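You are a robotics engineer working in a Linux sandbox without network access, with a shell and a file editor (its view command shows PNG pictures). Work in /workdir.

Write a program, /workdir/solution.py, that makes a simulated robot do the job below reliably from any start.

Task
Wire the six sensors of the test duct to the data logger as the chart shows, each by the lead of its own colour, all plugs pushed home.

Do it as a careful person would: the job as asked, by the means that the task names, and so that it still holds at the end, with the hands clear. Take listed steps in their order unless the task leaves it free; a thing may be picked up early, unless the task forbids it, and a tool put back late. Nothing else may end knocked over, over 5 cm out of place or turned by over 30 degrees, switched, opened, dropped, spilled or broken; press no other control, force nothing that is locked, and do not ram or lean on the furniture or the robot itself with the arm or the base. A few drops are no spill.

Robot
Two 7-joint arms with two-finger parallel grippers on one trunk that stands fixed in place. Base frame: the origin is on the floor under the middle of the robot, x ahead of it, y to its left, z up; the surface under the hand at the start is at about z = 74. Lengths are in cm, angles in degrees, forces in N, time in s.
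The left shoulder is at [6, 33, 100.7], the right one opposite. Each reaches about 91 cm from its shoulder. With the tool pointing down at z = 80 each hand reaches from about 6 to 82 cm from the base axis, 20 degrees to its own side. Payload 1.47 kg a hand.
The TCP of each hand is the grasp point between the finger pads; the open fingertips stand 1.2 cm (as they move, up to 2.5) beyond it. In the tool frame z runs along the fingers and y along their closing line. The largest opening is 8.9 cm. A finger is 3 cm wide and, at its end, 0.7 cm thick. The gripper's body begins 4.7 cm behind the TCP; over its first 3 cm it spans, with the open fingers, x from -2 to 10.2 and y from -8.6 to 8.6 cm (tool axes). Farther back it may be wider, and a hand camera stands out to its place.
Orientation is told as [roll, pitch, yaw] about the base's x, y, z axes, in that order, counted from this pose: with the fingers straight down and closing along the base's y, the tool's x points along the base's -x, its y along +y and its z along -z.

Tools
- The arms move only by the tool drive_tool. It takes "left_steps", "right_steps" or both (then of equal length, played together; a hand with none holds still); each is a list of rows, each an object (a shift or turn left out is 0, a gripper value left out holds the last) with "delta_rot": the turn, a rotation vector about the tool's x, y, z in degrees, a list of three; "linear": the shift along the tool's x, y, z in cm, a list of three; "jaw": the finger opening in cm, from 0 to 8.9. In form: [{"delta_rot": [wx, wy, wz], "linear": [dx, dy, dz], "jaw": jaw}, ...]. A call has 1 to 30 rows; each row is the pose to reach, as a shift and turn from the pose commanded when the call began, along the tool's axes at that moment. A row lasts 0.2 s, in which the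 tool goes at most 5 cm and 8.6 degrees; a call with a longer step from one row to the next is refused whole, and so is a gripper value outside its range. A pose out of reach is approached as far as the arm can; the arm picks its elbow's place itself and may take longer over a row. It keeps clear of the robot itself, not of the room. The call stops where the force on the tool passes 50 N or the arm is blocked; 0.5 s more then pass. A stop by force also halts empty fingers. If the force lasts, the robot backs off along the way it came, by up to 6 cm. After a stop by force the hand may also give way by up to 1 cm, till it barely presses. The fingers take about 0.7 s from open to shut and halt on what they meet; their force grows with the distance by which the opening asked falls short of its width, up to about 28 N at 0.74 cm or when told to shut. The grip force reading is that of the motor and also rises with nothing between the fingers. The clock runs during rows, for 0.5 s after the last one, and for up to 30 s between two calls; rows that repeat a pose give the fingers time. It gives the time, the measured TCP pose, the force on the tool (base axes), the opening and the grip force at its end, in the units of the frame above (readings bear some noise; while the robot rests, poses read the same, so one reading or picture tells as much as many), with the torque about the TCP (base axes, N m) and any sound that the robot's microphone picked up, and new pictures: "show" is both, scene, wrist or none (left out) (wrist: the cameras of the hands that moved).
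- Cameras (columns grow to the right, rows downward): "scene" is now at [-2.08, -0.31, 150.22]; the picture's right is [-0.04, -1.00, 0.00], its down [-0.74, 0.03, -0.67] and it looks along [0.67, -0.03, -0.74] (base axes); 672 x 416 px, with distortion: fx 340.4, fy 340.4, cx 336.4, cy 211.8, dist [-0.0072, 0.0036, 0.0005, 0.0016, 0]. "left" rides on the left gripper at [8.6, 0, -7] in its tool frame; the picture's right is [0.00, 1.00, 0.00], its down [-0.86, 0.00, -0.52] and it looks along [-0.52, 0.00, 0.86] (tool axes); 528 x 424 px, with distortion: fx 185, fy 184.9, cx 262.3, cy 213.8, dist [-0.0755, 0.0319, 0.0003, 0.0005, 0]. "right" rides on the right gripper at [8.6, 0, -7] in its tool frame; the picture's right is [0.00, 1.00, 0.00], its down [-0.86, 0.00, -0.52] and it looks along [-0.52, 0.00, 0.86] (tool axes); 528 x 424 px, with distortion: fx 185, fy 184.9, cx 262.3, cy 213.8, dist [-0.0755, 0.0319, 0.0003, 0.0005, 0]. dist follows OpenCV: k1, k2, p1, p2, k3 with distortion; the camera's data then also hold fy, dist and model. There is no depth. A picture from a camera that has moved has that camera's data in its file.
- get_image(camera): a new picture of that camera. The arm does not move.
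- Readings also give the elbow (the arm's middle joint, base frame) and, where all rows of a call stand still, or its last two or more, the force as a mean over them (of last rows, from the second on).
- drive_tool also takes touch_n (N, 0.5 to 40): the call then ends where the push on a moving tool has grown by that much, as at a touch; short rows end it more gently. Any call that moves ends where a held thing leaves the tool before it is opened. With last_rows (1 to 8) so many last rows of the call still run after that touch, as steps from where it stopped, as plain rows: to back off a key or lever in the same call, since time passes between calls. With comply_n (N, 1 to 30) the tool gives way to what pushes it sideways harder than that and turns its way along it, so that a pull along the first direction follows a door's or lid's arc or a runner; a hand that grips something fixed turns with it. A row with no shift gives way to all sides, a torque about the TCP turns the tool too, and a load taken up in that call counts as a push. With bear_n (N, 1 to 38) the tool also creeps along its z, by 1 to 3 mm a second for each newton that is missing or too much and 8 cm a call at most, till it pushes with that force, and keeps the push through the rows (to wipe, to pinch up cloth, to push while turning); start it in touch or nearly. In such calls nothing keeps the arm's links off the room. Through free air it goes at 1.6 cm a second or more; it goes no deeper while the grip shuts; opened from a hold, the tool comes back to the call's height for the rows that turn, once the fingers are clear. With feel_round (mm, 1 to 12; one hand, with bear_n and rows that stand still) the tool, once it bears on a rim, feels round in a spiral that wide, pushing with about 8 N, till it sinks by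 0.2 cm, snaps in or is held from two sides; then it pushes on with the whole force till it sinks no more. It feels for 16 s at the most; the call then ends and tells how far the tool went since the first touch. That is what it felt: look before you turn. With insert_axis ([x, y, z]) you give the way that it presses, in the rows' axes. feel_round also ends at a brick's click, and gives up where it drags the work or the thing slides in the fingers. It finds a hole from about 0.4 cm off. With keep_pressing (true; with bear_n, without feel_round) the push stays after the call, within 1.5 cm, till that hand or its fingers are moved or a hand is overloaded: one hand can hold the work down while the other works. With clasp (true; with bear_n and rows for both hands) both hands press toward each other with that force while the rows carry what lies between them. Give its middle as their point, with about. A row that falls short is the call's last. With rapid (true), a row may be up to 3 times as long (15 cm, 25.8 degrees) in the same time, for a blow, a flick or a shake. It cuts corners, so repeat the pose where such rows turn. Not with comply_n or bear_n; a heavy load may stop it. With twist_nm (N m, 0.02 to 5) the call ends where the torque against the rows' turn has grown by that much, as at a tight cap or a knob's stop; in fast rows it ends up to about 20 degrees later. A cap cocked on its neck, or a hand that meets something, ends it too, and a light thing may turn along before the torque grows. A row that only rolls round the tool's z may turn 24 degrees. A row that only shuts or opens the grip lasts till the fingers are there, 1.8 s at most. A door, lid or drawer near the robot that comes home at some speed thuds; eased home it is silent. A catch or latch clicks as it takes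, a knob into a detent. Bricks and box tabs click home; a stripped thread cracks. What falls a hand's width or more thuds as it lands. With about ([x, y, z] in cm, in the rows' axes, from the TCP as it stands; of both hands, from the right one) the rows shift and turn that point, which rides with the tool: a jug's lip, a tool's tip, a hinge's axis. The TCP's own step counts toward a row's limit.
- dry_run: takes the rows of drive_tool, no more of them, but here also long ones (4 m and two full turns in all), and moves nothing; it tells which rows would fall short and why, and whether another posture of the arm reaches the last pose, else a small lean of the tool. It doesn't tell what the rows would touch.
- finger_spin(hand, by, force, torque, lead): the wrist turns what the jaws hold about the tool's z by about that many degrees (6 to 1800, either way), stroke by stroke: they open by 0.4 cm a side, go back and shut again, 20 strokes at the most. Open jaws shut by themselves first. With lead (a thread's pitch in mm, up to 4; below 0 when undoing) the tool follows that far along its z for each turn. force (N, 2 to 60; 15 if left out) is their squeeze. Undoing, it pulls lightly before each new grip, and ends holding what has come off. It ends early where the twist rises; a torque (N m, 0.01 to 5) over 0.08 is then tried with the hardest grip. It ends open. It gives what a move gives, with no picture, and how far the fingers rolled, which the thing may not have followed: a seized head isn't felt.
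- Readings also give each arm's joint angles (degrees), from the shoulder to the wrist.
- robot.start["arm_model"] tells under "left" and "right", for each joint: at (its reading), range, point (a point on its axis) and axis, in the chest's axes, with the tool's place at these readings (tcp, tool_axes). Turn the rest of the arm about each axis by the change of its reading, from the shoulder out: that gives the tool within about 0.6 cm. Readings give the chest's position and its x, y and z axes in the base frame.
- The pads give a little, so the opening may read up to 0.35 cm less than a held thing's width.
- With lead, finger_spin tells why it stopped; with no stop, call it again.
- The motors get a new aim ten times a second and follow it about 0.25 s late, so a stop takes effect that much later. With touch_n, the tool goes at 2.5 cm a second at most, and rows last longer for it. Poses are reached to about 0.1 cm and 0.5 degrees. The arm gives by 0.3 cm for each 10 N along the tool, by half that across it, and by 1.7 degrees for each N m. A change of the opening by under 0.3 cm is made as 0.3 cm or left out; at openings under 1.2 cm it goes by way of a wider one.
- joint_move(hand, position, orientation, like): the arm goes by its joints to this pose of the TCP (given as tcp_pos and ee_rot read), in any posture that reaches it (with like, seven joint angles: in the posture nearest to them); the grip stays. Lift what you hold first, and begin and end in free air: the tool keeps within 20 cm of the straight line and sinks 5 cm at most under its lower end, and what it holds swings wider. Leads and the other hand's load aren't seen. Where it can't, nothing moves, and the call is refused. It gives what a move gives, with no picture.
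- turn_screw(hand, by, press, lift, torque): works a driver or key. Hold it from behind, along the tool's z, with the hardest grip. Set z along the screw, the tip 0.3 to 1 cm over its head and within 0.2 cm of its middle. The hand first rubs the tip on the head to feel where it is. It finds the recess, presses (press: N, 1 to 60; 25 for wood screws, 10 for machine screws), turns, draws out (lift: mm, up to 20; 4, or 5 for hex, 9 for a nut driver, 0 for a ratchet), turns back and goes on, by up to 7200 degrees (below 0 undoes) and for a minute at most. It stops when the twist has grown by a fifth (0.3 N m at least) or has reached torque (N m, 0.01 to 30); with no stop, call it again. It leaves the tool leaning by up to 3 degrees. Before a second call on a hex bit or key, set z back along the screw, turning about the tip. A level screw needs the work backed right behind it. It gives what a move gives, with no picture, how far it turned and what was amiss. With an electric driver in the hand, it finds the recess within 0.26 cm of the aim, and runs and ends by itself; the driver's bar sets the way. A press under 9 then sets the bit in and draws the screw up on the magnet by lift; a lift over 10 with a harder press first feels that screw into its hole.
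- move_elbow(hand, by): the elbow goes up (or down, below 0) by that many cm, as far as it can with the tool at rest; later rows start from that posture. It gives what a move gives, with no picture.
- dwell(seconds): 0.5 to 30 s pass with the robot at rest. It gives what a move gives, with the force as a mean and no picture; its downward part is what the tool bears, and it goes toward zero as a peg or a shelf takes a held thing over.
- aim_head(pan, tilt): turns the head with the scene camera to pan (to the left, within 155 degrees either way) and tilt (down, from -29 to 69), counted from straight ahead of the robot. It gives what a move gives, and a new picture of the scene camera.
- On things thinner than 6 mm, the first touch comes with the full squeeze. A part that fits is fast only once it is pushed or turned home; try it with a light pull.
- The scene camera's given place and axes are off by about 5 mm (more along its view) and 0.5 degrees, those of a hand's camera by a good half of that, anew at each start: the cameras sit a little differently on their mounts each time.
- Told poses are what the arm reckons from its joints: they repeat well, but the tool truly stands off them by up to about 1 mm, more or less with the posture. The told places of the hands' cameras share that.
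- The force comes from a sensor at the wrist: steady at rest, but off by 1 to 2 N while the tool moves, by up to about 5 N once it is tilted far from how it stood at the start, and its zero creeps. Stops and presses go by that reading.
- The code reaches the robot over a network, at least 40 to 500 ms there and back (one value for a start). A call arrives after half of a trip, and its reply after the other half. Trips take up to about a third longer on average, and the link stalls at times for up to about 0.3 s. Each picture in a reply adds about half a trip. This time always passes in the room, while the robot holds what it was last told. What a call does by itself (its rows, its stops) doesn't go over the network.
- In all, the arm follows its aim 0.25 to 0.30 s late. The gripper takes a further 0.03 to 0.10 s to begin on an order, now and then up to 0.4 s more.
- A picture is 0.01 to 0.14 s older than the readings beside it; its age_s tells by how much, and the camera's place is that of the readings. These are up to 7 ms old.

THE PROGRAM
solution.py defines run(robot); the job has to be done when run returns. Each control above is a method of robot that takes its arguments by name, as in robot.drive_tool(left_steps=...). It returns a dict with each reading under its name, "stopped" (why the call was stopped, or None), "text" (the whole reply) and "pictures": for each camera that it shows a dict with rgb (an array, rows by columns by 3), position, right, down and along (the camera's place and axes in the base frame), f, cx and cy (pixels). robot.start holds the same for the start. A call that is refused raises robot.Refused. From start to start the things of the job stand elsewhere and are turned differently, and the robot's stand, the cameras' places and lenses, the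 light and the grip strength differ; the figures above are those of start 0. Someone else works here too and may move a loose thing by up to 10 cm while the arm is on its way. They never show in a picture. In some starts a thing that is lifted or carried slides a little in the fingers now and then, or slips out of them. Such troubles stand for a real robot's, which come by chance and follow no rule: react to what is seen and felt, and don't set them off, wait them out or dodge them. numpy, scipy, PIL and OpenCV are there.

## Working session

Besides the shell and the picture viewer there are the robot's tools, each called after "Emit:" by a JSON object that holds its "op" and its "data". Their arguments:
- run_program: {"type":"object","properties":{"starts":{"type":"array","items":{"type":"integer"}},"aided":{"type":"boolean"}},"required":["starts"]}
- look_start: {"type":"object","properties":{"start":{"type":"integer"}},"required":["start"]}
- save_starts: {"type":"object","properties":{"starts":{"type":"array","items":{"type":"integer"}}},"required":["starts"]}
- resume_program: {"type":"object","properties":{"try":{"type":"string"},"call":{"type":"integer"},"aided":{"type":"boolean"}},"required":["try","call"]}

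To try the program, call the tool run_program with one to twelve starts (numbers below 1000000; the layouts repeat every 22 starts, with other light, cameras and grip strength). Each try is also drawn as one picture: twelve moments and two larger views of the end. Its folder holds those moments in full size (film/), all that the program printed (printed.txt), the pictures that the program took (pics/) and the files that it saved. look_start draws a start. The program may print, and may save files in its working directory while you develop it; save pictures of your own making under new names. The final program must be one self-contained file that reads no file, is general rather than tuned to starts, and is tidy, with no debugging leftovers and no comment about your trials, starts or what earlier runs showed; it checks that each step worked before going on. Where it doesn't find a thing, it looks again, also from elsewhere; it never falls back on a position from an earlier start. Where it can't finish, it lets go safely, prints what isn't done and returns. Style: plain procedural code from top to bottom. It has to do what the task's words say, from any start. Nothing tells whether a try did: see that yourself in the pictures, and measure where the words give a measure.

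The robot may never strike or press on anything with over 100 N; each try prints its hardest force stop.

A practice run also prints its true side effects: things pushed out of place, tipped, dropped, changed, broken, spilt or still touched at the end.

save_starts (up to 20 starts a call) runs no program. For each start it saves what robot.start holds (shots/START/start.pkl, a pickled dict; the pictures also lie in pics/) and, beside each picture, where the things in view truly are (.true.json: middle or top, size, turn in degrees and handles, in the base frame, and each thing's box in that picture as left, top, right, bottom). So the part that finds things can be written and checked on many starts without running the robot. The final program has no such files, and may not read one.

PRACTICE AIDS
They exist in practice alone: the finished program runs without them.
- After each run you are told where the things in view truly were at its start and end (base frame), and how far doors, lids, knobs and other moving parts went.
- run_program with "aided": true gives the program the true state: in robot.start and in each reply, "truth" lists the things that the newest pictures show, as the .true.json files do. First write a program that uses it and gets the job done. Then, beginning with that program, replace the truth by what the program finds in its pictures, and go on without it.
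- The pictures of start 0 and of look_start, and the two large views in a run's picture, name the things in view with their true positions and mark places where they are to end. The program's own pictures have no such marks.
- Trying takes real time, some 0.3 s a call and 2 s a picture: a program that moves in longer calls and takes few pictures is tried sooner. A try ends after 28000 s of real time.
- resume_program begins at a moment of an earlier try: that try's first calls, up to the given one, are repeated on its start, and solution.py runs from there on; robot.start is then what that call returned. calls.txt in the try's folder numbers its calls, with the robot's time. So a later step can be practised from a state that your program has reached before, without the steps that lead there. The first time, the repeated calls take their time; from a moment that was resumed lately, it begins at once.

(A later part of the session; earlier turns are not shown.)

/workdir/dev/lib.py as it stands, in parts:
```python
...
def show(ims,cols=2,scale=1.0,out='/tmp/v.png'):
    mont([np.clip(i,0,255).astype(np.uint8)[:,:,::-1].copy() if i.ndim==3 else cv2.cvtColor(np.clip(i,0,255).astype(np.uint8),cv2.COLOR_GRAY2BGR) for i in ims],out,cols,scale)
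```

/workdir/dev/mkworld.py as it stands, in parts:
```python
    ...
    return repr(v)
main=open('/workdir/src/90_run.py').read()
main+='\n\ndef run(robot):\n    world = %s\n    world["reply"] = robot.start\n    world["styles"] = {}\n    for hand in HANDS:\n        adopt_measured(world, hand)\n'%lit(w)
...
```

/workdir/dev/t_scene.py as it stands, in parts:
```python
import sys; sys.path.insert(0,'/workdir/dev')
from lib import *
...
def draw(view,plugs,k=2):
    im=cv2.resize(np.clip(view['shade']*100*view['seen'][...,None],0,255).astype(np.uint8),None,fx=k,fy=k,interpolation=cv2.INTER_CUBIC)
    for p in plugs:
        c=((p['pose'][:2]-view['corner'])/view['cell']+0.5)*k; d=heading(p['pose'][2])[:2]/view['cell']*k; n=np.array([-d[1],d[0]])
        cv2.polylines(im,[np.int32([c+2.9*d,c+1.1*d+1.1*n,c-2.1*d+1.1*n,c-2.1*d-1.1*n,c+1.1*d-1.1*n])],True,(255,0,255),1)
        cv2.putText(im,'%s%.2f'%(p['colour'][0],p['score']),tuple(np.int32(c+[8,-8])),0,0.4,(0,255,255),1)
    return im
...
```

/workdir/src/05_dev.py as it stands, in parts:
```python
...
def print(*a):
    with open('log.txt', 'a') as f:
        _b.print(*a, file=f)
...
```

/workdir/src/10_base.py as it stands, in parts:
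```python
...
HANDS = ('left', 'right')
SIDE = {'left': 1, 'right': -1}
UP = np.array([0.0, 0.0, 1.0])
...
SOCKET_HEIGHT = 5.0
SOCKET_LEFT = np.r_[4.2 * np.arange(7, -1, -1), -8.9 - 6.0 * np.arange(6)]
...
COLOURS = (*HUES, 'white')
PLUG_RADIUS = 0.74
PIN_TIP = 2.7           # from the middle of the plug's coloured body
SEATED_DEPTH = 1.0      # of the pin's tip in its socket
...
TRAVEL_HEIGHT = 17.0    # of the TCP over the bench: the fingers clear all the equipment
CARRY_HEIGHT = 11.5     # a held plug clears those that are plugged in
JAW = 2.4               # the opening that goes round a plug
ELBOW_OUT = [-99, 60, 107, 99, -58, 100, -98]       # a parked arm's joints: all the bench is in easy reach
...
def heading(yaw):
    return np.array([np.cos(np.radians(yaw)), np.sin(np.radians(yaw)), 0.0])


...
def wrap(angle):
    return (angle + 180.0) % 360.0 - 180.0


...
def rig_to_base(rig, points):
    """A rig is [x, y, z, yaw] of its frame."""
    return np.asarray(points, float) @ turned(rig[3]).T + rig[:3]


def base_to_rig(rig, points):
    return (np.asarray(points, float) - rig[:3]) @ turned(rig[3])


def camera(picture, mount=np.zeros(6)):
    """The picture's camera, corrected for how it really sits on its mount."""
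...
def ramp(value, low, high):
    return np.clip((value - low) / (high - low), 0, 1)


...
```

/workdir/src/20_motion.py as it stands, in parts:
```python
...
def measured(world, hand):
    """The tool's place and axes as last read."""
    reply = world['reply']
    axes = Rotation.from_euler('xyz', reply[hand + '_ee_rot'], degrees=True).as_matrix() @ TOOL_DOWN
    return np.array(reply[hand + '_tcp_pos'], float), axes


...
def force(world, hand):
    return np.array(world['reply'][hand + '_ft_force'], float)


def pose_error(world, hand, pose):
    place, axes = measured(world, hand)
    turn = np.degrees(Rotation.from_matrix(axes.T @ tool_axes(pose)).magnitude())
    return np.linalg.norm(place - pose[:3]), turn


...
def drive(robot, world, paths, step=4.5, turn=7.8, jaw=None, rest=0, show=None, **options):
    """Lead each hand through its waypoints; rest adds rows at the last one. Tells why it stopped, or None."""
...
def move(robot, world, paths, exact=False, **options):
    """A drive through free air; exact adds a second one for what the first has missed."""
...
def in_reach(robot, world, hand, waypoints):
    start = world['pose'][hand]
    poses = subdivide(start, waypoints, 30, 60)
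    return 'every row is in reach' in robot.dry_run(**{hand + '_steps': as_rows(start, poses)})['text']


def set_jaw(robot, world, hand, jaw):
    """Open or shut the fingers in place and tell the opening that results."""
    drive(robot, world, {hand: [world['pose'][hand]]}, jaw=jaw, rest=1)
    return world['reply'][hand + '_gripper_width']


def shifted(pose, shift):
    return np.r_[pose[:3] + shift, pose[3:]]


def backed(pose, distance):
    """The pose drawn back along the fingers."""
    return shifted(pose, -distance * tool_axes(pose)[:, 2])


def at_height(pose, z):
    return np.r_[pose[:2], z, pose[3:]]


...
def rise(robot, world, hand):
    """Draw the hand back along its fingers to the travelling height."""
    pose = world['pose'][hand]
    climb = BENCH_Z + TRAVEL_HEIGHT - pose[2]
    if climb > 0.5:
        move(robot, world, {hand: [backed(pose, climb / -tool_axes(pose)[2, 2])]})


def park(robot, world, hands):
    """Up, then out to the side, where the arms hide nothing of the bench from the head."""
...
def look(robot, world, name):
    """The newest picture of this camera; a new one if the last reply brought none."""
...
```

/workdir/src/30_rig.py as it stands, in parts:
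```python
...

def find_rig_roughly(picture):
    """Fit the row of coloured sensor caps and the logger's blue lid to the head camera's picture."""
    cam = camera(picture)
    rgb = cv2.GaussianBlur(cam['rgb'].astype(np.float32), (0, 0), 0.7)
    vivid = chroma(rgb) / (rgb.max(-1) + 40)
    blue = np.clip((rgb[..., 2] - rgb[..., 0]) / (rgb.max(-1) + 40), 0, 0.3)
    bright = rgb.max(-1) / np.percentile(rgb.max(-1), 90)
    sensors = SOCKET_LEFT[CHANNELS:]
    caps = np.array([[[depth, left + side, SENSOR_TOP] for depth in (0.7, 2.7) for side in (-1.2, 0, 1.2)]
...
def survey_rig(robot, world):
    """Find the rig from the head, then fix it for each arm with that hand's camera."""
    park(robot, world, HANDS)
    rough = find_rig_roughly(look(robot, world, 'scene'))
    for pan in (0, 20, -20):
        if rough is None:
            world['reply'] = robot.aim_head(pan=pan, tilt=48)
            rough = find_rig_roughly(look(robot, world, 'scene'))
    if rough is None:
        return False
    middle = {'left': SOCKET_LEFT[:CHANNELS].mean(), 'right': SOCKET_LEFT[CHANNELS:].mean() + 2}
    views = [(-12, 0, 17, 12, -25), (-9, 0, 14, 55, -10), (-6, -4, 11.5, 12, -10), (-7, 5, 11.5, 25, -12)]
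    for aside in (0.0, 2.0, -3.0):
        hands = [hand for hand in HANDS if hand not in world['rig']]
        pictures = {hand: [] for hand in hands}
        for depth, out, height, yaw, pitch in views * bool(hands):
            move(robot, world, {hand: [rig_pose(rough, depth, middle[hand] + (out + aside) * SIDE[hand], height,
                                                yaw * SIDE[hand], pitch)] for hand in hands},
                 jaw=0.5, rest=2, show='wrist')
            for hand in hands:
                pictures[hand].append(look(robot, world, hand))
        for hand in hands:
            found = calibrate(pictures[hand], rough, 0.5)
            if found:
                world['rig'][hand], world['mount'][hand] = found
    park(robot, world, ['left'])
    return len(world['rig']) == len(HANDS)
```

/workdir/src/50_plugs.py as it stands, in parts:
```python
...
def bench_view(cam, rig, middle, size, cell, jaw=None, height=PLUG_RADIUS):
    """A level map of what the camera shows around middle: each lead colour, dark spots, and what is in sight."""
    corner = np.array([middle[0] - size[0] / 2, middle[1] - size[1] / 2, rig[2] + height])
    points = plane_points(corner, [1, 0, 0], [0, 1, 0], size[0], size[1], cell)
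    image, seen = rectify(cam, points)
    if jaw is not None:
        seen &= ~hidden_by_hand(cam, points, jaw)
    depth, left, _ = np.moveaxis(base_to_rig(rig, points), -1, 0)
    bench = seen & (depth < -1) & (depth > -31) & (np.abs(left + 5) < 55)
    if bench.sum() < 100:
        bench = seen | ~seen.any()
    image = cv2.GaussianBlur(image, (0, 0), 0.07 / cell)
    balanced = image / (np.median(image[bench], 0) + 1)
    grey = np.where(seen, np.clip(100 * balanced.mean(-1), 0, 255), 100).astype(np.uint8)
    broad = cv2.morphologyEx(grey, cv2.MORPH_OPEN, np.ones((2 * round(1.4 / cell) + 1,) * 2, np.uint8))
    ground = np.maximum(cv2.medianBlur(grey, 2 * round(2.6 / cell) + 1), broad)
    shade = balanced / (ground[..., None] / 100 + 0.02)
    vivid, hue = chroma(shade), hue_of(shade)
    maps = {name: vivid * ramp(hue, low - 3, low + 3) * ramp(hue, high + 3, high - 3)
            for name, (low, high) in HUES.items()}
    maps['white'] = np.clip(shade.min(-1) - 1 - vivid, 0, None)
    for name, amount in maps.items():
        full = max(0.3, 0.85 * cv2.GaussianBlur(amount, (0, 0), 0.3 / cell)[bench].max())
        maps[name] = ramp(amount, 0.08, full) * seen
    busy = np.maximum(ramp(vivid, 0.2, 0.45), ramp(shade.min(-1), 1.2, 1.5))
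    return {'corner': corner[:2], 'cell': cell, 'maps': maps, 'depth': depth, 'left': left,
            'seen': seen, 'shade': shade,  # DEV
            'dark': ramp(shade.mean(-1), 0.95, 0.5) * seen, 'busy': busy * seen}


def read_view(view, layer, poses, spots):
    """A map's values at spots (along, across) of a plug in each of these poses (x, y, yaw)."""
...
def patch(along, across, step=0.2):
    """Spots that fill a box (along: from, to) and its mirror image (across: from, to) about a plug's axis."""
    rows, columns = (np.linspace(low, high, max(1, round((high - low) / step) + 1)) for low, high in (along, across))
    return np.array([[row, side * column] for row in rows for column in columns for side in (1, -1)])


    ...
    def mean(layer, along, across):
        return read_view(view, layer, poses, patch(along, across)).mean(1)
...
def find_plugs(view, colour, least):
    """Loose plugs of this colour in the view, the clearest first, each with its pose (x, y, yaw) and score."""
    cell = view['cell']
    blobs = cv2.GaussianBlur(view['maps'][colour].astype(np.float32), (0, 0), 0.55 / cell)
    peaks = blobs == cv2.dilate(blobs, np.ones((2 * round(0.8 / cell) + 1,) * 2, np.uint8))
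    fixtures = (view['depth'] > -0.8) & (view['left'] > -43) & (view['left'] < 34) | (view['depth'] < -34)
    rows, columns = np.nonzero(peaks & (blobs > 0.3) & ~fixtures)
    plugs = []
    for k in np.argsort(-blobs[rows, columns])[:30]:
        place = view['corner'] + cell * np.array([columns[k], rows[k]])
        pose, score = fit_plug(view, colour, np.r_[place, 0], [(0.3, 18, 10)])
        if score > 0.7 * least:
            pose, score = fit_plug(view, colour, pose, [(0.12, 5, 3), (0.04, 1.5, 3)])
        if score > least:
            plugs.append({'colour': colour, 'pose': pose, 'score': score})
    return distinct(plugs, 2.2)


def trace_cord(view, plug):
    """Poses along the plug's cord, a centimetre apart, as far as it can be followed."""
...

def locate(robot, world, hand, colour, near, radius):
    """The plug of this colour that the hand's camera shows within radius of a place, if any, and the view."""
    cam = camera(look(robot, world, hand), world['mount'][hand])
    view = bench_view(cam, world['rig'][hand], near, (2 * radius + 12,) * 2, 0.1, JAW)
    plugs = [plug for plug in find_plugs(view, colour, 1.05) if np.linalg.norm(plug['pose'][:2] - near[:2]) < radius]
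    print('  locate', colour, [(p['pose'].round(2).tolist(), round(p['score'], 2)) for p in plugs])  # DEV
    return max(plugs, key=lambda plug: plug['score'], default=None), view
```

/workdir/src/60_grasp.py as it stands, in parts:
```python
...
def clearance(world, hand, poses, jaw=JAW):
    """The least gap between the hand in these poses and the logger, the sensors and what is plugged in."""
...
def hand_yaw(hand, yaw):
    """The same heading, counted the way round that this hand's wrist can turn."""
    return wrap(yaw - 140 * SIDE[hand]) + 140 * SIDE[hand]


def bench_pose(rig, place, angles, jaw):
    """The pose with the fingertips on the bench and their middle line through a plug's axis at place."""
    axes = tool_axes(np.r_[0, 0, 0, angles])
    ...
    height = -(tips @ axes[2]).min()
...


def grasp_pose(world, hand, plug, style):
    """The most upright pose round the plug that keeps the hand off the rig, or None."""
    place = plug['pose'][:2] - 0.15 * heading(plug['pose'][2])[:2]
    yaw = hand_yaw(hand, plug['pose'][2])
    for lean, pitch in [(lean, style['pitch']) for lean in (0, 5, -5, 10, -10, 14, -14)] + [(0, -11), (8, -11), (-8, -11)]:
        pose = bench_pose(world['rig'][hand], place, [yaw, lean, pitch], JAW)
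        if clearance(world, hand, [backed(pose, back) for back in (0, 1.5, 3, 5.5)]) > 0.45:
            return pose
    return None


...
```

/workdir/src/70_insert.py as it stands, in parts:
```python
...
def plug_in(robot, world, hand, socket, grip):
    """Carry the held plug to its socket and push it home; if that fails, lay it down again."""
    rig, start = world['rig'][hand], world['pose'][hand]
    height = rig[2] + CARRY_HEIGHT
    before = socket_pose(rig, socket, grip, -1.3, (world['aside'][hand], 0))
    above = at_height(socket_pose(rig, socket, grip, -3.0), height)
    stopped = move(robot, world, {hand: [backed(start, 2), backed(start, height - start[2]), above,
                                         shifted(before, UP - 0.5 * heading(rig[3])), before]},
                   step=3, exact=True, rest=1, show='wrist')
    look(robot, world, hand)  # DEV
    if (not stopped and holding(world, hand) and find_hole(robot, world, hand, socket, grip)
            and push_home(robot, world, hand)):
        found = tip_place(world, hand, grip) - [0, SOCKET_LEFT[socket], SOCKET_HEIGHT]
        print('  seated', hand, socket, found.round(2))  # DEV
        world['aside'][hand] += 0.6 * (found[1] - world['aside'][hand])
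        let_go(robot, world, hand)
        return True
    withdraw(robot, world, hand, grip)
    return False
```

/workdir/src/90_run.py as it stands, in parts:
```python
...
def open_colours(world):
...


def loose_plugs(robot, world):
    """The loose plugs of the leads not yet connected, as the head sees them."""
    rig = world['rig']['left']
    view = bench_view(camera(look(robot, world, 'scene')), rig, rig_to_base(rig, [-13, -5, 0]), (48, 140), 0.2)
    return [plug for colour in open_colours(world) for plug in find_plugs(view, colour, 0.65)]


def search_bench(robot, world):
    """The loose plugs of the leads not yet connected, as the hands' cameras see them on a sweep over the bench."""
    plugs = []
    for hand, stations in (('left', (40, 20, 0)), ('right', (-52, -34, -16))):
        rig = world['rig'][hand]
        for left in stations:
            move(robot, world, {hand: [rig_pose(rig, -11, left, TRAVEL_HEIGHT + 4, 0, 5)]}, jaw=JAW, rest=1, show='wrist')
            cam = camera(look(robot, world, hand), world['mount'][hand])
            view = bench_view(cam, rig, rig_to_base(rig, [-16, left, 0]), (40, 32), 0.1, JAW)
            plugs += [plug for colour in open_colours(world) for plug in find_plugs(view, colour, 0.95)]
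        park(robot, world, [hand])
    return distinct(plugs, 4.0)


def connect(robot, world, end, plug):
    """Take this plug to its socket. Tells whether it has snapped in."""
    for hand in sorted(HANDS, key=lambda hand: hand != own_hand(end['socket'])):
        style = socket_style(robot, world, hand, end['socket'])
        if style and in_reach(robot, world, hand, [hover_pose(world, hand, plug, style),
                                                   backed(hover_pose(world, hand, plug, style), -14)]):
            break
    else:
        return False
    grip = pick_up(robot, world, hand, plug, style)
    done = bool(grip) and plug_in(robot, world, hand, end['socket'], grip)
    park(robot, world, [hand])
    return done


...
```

View /tmp/v.png

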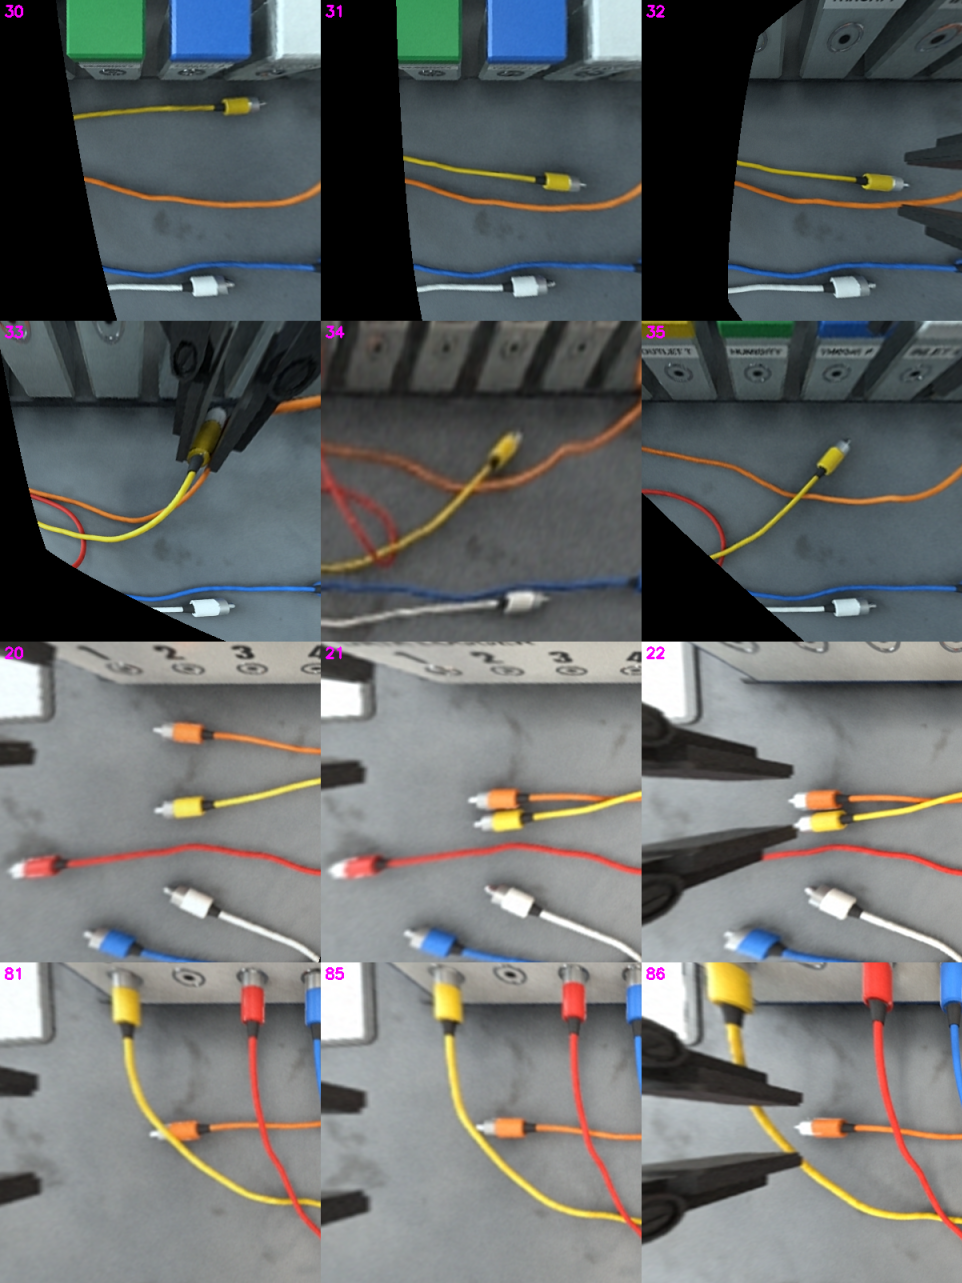

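```bash
cd /workdir && python3 - <<'EOF'
def sub(path, old, new):
    t=open(path).read(); assert t.count(old)==1,(path,old,t.count(old)); open(path,'w').write(t.replace(old,new))
sub('src/10_base.py',"JAW = 2.4 ","JAW = 2.1 ")
sub('src/10_base.py',"PLUG_RADIUS = 0.74\n","PLUG_RADIUS, CORD_RADIUS = 0.74, 0.25\n")
# head offset
sub('src/30_rig.py',"""    park(robot, world, ['left'])
    return len(world['rig']) == len(HANDS)""","""    park(robot, world, ['left'])
    if len(world['rig']) < len(HANDS):
        return False
    world['head_error'] = (rough - world['rig']['left'])[:3] + CAP_FRONT * heading(rough[3])
    return True""")
sub('src/30_rig.py',"def find_rig_roughly(","CAP_FRONT = 1.1         # the caps' coloured fronts make the rig seem this much nearer to the head\n\n\ndef find_rig_roughly(")
P='src/50_plugs.py'
t=open(P).read()
t=t[:t.index('def locate(')]+'''def loose_in_view(world, view, colours, least):
    """The plugs of these colours in the view, but for those that sit in their sockets."""
    rig, eye = world['rig']['left'], view['eye']
    plugs = [plug for colour in colours for plug in find_plugs(view, colour, least)]
    for end in world['ends']:
        place = rig_to_base(rig, [SEATED_DEPTH - PIN_TIP, SOCKET_LEFT[end['socket']], SOCKET_HEIGHT])
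        image = eye + (place - eye) * (eye[2] - rig[2] - PLUG_RADIUS) / (eye[2] - place[2])
        plugs = [plug for plug in plugs if not (end['done'] and plug['colour'] == end['colour']
                                                and np.linalg.norm(plug['pose'][:2] - image[:2]) < 2.2)]
    return plugs


def locate(robot, world, hand, plug, radius):
    """The plug as the hand's camera shows it within radius of where it was seen, or None; and the view."""
    cam, near = camera(look(robot, world, hand), world['mount'][hand]), plug['pose'][:2]
    view = bench_view(cam, world['rig'][hand], near, (2 * radius + 16,) * 2, 0.1, JAW)
    plugs = [other for other in loose_in_view(world, view, [plug['colour']], 1.05)
             if np.linalg.norm(other['pose'][:2] - near) < radius]
    print('  locate', plug['colour'], [(p['pose'].round(2).tolist(), round(p['score'], 2)) for p in plugs])  # DEV
    return max(plugs, key=lambda other: other['score'], default=None), view


def clutter(view, colour):
    """A map of the other leads, in which what is out of sight counts a little as well."""
    others = np.max([layer for name, layer in view['maps'].items() if name != colour], 0)
    return np.maximum(ramp(others, 0.2, 0.6), 0.05 * ~view['seen'])
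'''
t=t.replace("""    return {'corner': corner[:2], 'cell': cell, 'maps': maps, 'depth': depth, 'left': left,
            'seen': seen, 'shade': shade,  # DEV
            'dark': ramp(shade.mean(-1), 0.95, 0.5) * seen, 'busy': busy * seen}""","""    return {'corner': corner[:2], 'cell': cell, 'eye': cam['position'], 'seen': seen, 'depth': depth, 'left': left,
            'shade': shade,  # DEV
            'maps': maps, 'dark': ramp(shade.mean(-1), 0.95, 0.5) * seen, 'busy': busy * seen}""")
t=t.replace("(view['depth'] > -0.8)","(view['depth'] > 0.2)")
open(P,'w').write(t)
P='src/90_run.py'
sub(P,'''    view = bench_view(camera(look(robot, world, 'scene')), rig, rig_to_base(rig, [-13, -5, 0]), (48, 140), 0.2)
    return [plug for colour in open_colours(world) for plug in find_plugs(view, colour, 0.65)]''','''    cam = camera(look(robot, world, 'scene'))
    cam['position'] = cam['position'] - world['head_error']
    view = bench_view(cam, rig, rig_to_base(rig, [-13, -5, 0]), (48, 140), 0.2)
    return loose_in_view(world, view, open_colours(world), 0.65)''')
sub(P,"plugs += [plug for colour in open_colours(world) for plug in find_plugs(view, colour, 0.95)]","plugs += loose_in_view(world, view, open_colours(world), 0.95)")
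sub('src/70_insert.py',"""                   step=3, exact=True, rest=1, show='wrist')""","""                   step=3, exact=True, rest=1, show='wrist', **({'touch_n': 6} if grip['crowded'] else {}))""")

P='src/60_grasp.py'
t=open(P).read()
head=t[:t.index('def grasp_pose(')]
open(P,'w').write(head+'''def grasp_pose(world, hand, spot, pitch=-5):
    """The most upright pose round a plug or cord at spot (x, y, yaw) that keeps the hand off the rig, or None."""
    place = spot[:2] - 0.15 * heading(spot[2])[:2]
    for lean, slant in [(lean, pitch) for lean in (0, 5, -5, 10, -10, 14, -14)] + [(0, -11), (8, -11), (-8, -11)]:
        pose = bench_pose(world['rig'][hand], place, [hand_yaw(hand, spot[2]), lean, slant], JAW)
        if clearance(world, hand, [backed(pose, back) for back in (0, 1.5, 3, 5.5)]) > 0.45:
            return pose
    return None


def hover_pose(world, hand, spot):
    return np.r_[spot[:2], world['rig'][hand][2] + TRAVEL_HEIGHT, hand_yaw(hand, spot[2]), 0, -5]


def on_open_bench(world, hand, spot):
    """Whether a plug at this spot would lie on the bench, with room to spare for the hand."""
    rig = world['rig'][hand]
    depth, left, _ = base_to_rig(rig, np.r_[spot[:2], rig[2]])
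    nearer = spot + 0.8 * heading(rig[3])
    return -29 < depth < -5 and -55 < left < 45 and grasp_pose(world, hand, nearer) is not None


def feel_down(robot, world, hand, pose, height, touch=3):
    """Lower the open fingers to this height over a pose, or till they touch. Tells the height reached."""
    if not move(robot, world, {hand: [backed(pose, 1.9)]}, exact=True):
        drive(robot, world, {hand: [backed(pose, height)]}, step=0.28, touch_n=touch)
    return measured(world, hand)[0][2] - pose[2]


def holding(world, hand):
    return 1.1 < world['reply'][hand + '_gripper_width'] < 1.7


def put_down(robot, world, hand, pose):
    """Lay the held plug on the bench at a grasp's pose and let go."""
    height = world['rig'][hand][2] + CARRY_HEIGHT
    if holding(world, hand):
        move(robot, world, {hand: [at_height(world['pose'][hand], height), backed(pose, height - pose[2]),
                                   backed(pose, 2.0)]}, step=3)
    if holding(world, hand) and pose_error(world, hand, pose)[0] < 3:
        drive(robot, world, {hand: [pose]}, step=0.3, touch_n=3)
    set_jaw(robot, world, hand, JAW)


def rake(robot, world, hand, plug, view):
    """With shut, slanting fingers, draw the cord of a plug that lies too near the rig out on to the open bench."""
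    rig = world['rig'][hand]
    inward = heading(rig[3])
    for spot in trace_cord(view, plug):
        across = heading(spot[2] + 90) * np.sign(heading(spot[2] + 90) @ inward + 1e-6)
        depth, left, _ = base_to_rig(rig, np.r_[spot[:2], rig[2]] + (2.4 - across @ inward) * across)
        start = bench_pose(rig, rig_to_base(rig, [min(depth, -1.15), left, 0]),
                           [rig[3] + 90 * SIDE[hand], -39 * SIDE[hand], 0], 0)
        if depth < 1.0 and clearance(world, hand, [backed(start, up) for up in (0, 2, 4, 7)], 0) > 0.1:
            break
    else:
        return False
    way = -(across + inward) / np.linalg.norm(across + inward)
    needed = next((k for k in np.arange(1, 9, 0.5) if on_open_bench(world, hand, plug['pose'] + k * way)), 9)
    length = needed + 0.2 * np.linalg.norm(spot[:2] - plug['pose'][:2]) + 0.3
    print('  rake', spot.round(1), round(depth, 1), needed, (length * way).round(1))  # DEV
    if not move(robot, world, {hand: [backed(start, 16), backed(start, 3)]}, jaw=0):
        low = backed(start, feel_down(robot, world, hand, start, -0.4) + 0.05)
        drive(robot, world, {hand: [low, shifted(low, length * way)]}, step=0.6, rest=1)
        move(robot, world, {hand: [shifted(world['pose'][hand], UP - 1.2 * way)]})
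    return True


def towing_shift(world, hand, plug, view, pose):
    """The shift, backward or sideways, that takes a plug to the clearest spot by a clear way; or None."""
    others, spot = clutter(view, plug['colour']), plug['pose']
    shifts = np.array([reach * heading(spot[2] + turn) for reach in (3, 4.5, 6, 8, 10) for turn in range(90, 271, 15)])
    costs = read_view(view, others, spot + shifts, patch((-2.4, 2.6), (0.1, 2.7))).mean(1)
    for part in (0.35, 0.7):
        costs += 0.2 * read_view(view, others, spot + part * shifts, patch((-5, 2), (0.1, 0.7))).mean(1)
    for shift in shifts[np.argsort(costs + 0.003 * np.linalg.norm(shifts, axis=1))[:30]]:
        if on_open_bench(world, hand, spot + shift) and clearance(
                world, hand, [backed(shifted(pose, part * shift), 1) for part in (0.3, 0.6, 1)]) > 0.3:
            return shift
    return None


def tow(robot, world, hand, plug, view):
    """Pinch the plug's cord where it lies clear and draw the plug to a clearer spot. Tells whether it did."""
    others, choices = clutter(view, plug['colour']), []
    for k, spot in enumerate(trace_cord(view, plug)):
        pose = grasp_pose(world, hand, spot, 0)
        if pose is not None:
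            choices.append((read_view(view, others, spot, patch((-1.9, 1.9), (0.1, 1.9))).mean() + 0.006 * k, pose))
    for cost, pose in sorted(choices, key=lambda choice: choice[0])[:1]:
        shift = towing_shift(world, hand, plug, view, pose)
        print('  tow', round(float(cost), 2), pose.round(1), shift)  # DEV
        rise(robot, world, hand)
        if shift is None or move(robot, world, {hand: [backed(pose, 13), backed(pose, 4)]}, jaw=JAW):
            return False
        height = feel_down(robot, world, hand, pose, -0.3, 6)
        width = set_jaw(robot, world, hand, 0) if height < 0.7 else 0
        print('  pinched', round(height, 2), width)  # DEV
        if width > 0.15:
            goal = shifted(pose, shift)
            drive(robot, world, {hand: [backed(pose, 1.2), backed(goal, 1.2), backed(goal, 0.6)]}, step=0.8, rest=1)
        set_jaw(robot, world, hand, JAW)
        return width > 0.15
    return False


def nudge(robot, world, hand, plug, view):
    """Straddle a crowded plug, above the cords, and shove it aside to where the bench is clearer."""
    def busy(along, across):
        spots = patch(along, across, 0.15)
        values = read_view(view, view['busy'], plug['pose'], spots)[0]
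        return np.array([values[spots[:, 1] > 0].mean(), values[spots[:, 1] < 0].mean()])

    pose = grasp_pose(world, hand, plug['pose'])
    shoves = np.array([2.3 * heading(plug['pose'][2] + turn) for turn in (90, -90)])
    costs = busy((-2, 2), (0.95, 1.9)) + busy((-2.5, 2.5), (1.9, 3.9))
    costs += [3 * (not on_open_bench(world, hand, plug['pose'] + shove)) for shove in shoves]
    shove = shoves[costs.argmin()]
    if pose is None or costs.min() >= 3:
        return False
    for along in sorted((0, -1.6, 1.6, -2.8, 2.8),
                        key=lambda along: busy((along - 1.6, along + 1.6), (1.0, 1.8)).sum() + 0.12 * abs(along))[:2]:
        start = shifted(pose, along * heading(plug['pose'][2]))
        if clearance(world, hand, [backed(start, 0.7), backed(shifted(start, shove), 0.7)]) < 0.3:
            continue
        rise(robot, world, hand)
        move(robot, world, {hand: [backed(start, 13), backed(start, 4)]}, jaw=JAW)
        height = feel_down(robot, world, hand, start, 0.7, 6)
        print('  nudge', costs.round(2), along, round(height, 2))  # DEV
        if height < 1.0:
            low = backed(start, height + 0.05)
            drive(robot, world, {hand: [low, shifted(low, shove)]}, step=0.4, rest=1)
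            return True
    return False


def look_from_above(robot, world, hand, plug):
    """Find the plug again near where it was seen, from over it or else from nearer the robot. Gives it and the view."""
    rise(robot, world, hand)
    for aside in (0, 7):
        pose = shifted(hover_pose(world, hand, plug['pose']), -aside * heading(world['rig'][hand][3]))
        move(robot, world, {hand: [pose]}, jaw=JAW, rest=1, show='wrist')
        found, view = locate(robot, world, hand, plug, 12)
        if found:
            return found, view
    world['phantoms'].append(plug)
    return None, view


def close_on_plug(robot, world, hand, plug, view, pitch, bold):
    """Feel down round the plug and grip it. With another lead in the way only if bold, and then above its cord.

    Gives the grip, with the pin's tip in the tool's frame, or None.
    """
    pose = grasp_pose(world, hand, plug['pose'], pitch)
    crowded = read_view(view, view['busy'], plug['pose'], patch((-1.8, 1.5), (1.0, 1.7), 0.14)).mean() > 0.03
    print('  grasp', None if pose is None else pose.round(2), 'beside', round(float(read_view(view, view['busy'], plug['pose'], patch((-1.8, 1.5), (1.0, 1.7), 0.14)).mean()), 3))  # DEV
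    if pose is None or (crowded and not bold):
        return None
    touched = feel_down(robot, world, hand, pose, -0.3, 6 if bold else 3)
    print('  touched', round(touched, 2), 'crowded', crowded)  # DEV
    if touched > (0.6 if bold else 0.25):
        return None
    crowded |= touched > 0.25
    drive(robot, world, {hand: [backed(pose, max(0.42 if crowded else 0.08, touched + 0.1))]})
    width = set_jaw(robot, world, hand, 0)
    print('  width', width, force(world, hand))  # DEV
    if not 1.25 < width < (1.52 if crowded else 1.62):
        set_jaw(robot, world, hand, JAW)
        return None
    place, axes = measured(world, hand)
    tip = np.r_[plug['pose'][:2], world['rig'][hand][2] + PLUG_RADIUS] + PIN_TIP * heading(plug['pose'][2])
    return {'tip': (axes.T @ (tip - place)) * [1, 0, 1], 'pitch': pose[5], 'from': pose, 'crowded': crowded}


def pick_up(robot, world, hand, plug, style):
    """Look at the plug from above and from close by, get it clear of the rig and of other leads, and grip it."""
    clearings = 0
    for _ in range(6):
        plug, wide_view = look_from_above(robot, world, hand, plug)
        if plug is None:
            return None
        pose = grasp_pose(world, hand, plug['pose'], style['pitch'])
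        if pose is None:
            if not (tow(robot, world, hand, plug, wide_view) or rake(robot, world, hand, plug, wide_view)):
                return None
            continue
        if move(robot, world, {hand: [backed(pose, 13), backed(pose, 5.5)]}, rest=1, show='wrist'):
            return None
        found, view = locate(robot, world, hand, plug, 1.5)
        if found is None or abs(wrap(found['pose'][2] - plug['pose'][2])) > 15:
            continue
        grip = close_on_plug(robot, world, hand, found, view, style['pitch'], clearings >= 2)
        if grip:
            return {**style, **grip}
        for clear in (tow, nudge) if clearings % 2 == 0 else (nudge, tow):
            if clear(robot, world, hand, plug, wide_view):
                break
        clearings += 1
    return None
''')
sub('src/90_run.py','''        if style and in_reach(robot, world, hand, [hover_pose(world, hand, plug, style),
                                                   backed(hover_pose(world, hand, plug, style), -14)]):''','''        above = hover_pose(world, hand, plug['pose'])
        if style and in_reach(robot, world, hand, [above, backed(above, -14)]):''')
EOF
cat > /tmp/t2.py <<'EOF'
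import sys; sys.path.insert(0,'/workdir/dev')
from t_scene import *
ims=[]
for run,n,hand,col,near in (('011_start2',88,'left','blue',(62.4,28.9)),('011_start14',21,'left','orange',(61.2,12.2)),('011_start14',85,'left','orange',(60.5,11.6)),('011_start20',31,'right','yellow',(60.9,-37.2)),('011_start20',43,'left','red',(52.8,20.8)),('011_start21',39,'left','blue',(52.4,33.9)),('008_start0',40,'right','white',(48.3,-45.9)),('009_start14',81,'right','yellow',(67.8,-49))):
    k=K(run,n); w=k['world']; cam=camera(k['picture'],w['mount'][hand])
    view=bench_view(cam,w['rig'][hand],near,(40,40),0.1,2.4)
    p=find_plugs(view,col,1.05)[:1]; im=draw(view,p,1); plug=p[0]; t=time.time()
    others, choices = clutter(view, plug['colour']), []
    for k, spot in enumerate(trace_cord(view, plug)):
        pose = grasp_pose(w, hand, spot, 0)
        if pose is not None:
            choices.append((read_view(view, others, spot, patch((-1.9, 1.9), (0.1, 1.9))).mean() + 0.006 * k, pose))
    if choices:
        c,pose=min(choices,key=lambda c:c[0]); s=towing_shift(w,hand,plug,view,pose); print(run,n,round(c,3),pose,s,round(time.time()-t,2))
        px=lambda q:tuple(np.int32((q[:2]-view['corner'])/0.1))
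        cv2.circle(im,px(pose),15,(0,255,255),1)
        if s is not None: cv2.arrowedLine(im,px(plug['pose']),px(plug['pose']+s),(255,0,255),1)
    ims.append(im[40:-40,40:-40])
show(ims,4,1.1)
EOF
python3 /tmp/t2.py
```

```text
011_start2 88 0.0 [62.92 24.25 76.55 98.5   0.    0.  ] [-9.98 -0.61  0.  ] 0.25
011_start14 21 0.15 [61.42  7.6  76.49 88.5   0.    0.  ] [ 1.66 -2.5   0.  ] 0.11
011_start14 85 0.058 [59.85  2.1  76.49 85.    0.    0.  ] [-0.78 -2.9   0.  ] 0.13
011_start20 31 0.0 [ 61.51 -32.58  76.5  -96.5    0.     0.  ] [1.78 2.41 0.  ] 0.07
011_start20 43 0.291 [52.48 14.25 76.43 85.    0.    0.  ] [ 8.66 -5.    0.  ] 0.03
011_start21 39 0.114 [51.53 29.44 76.47 78.5   0.    0.  ] [ 0.95 -2.84  0.  ] 0.04
008_start0 40 0.13 [ 48.88 -37.27  76.47 -95.     0.     0.  ] [3. 0. 0.] 0.04
```

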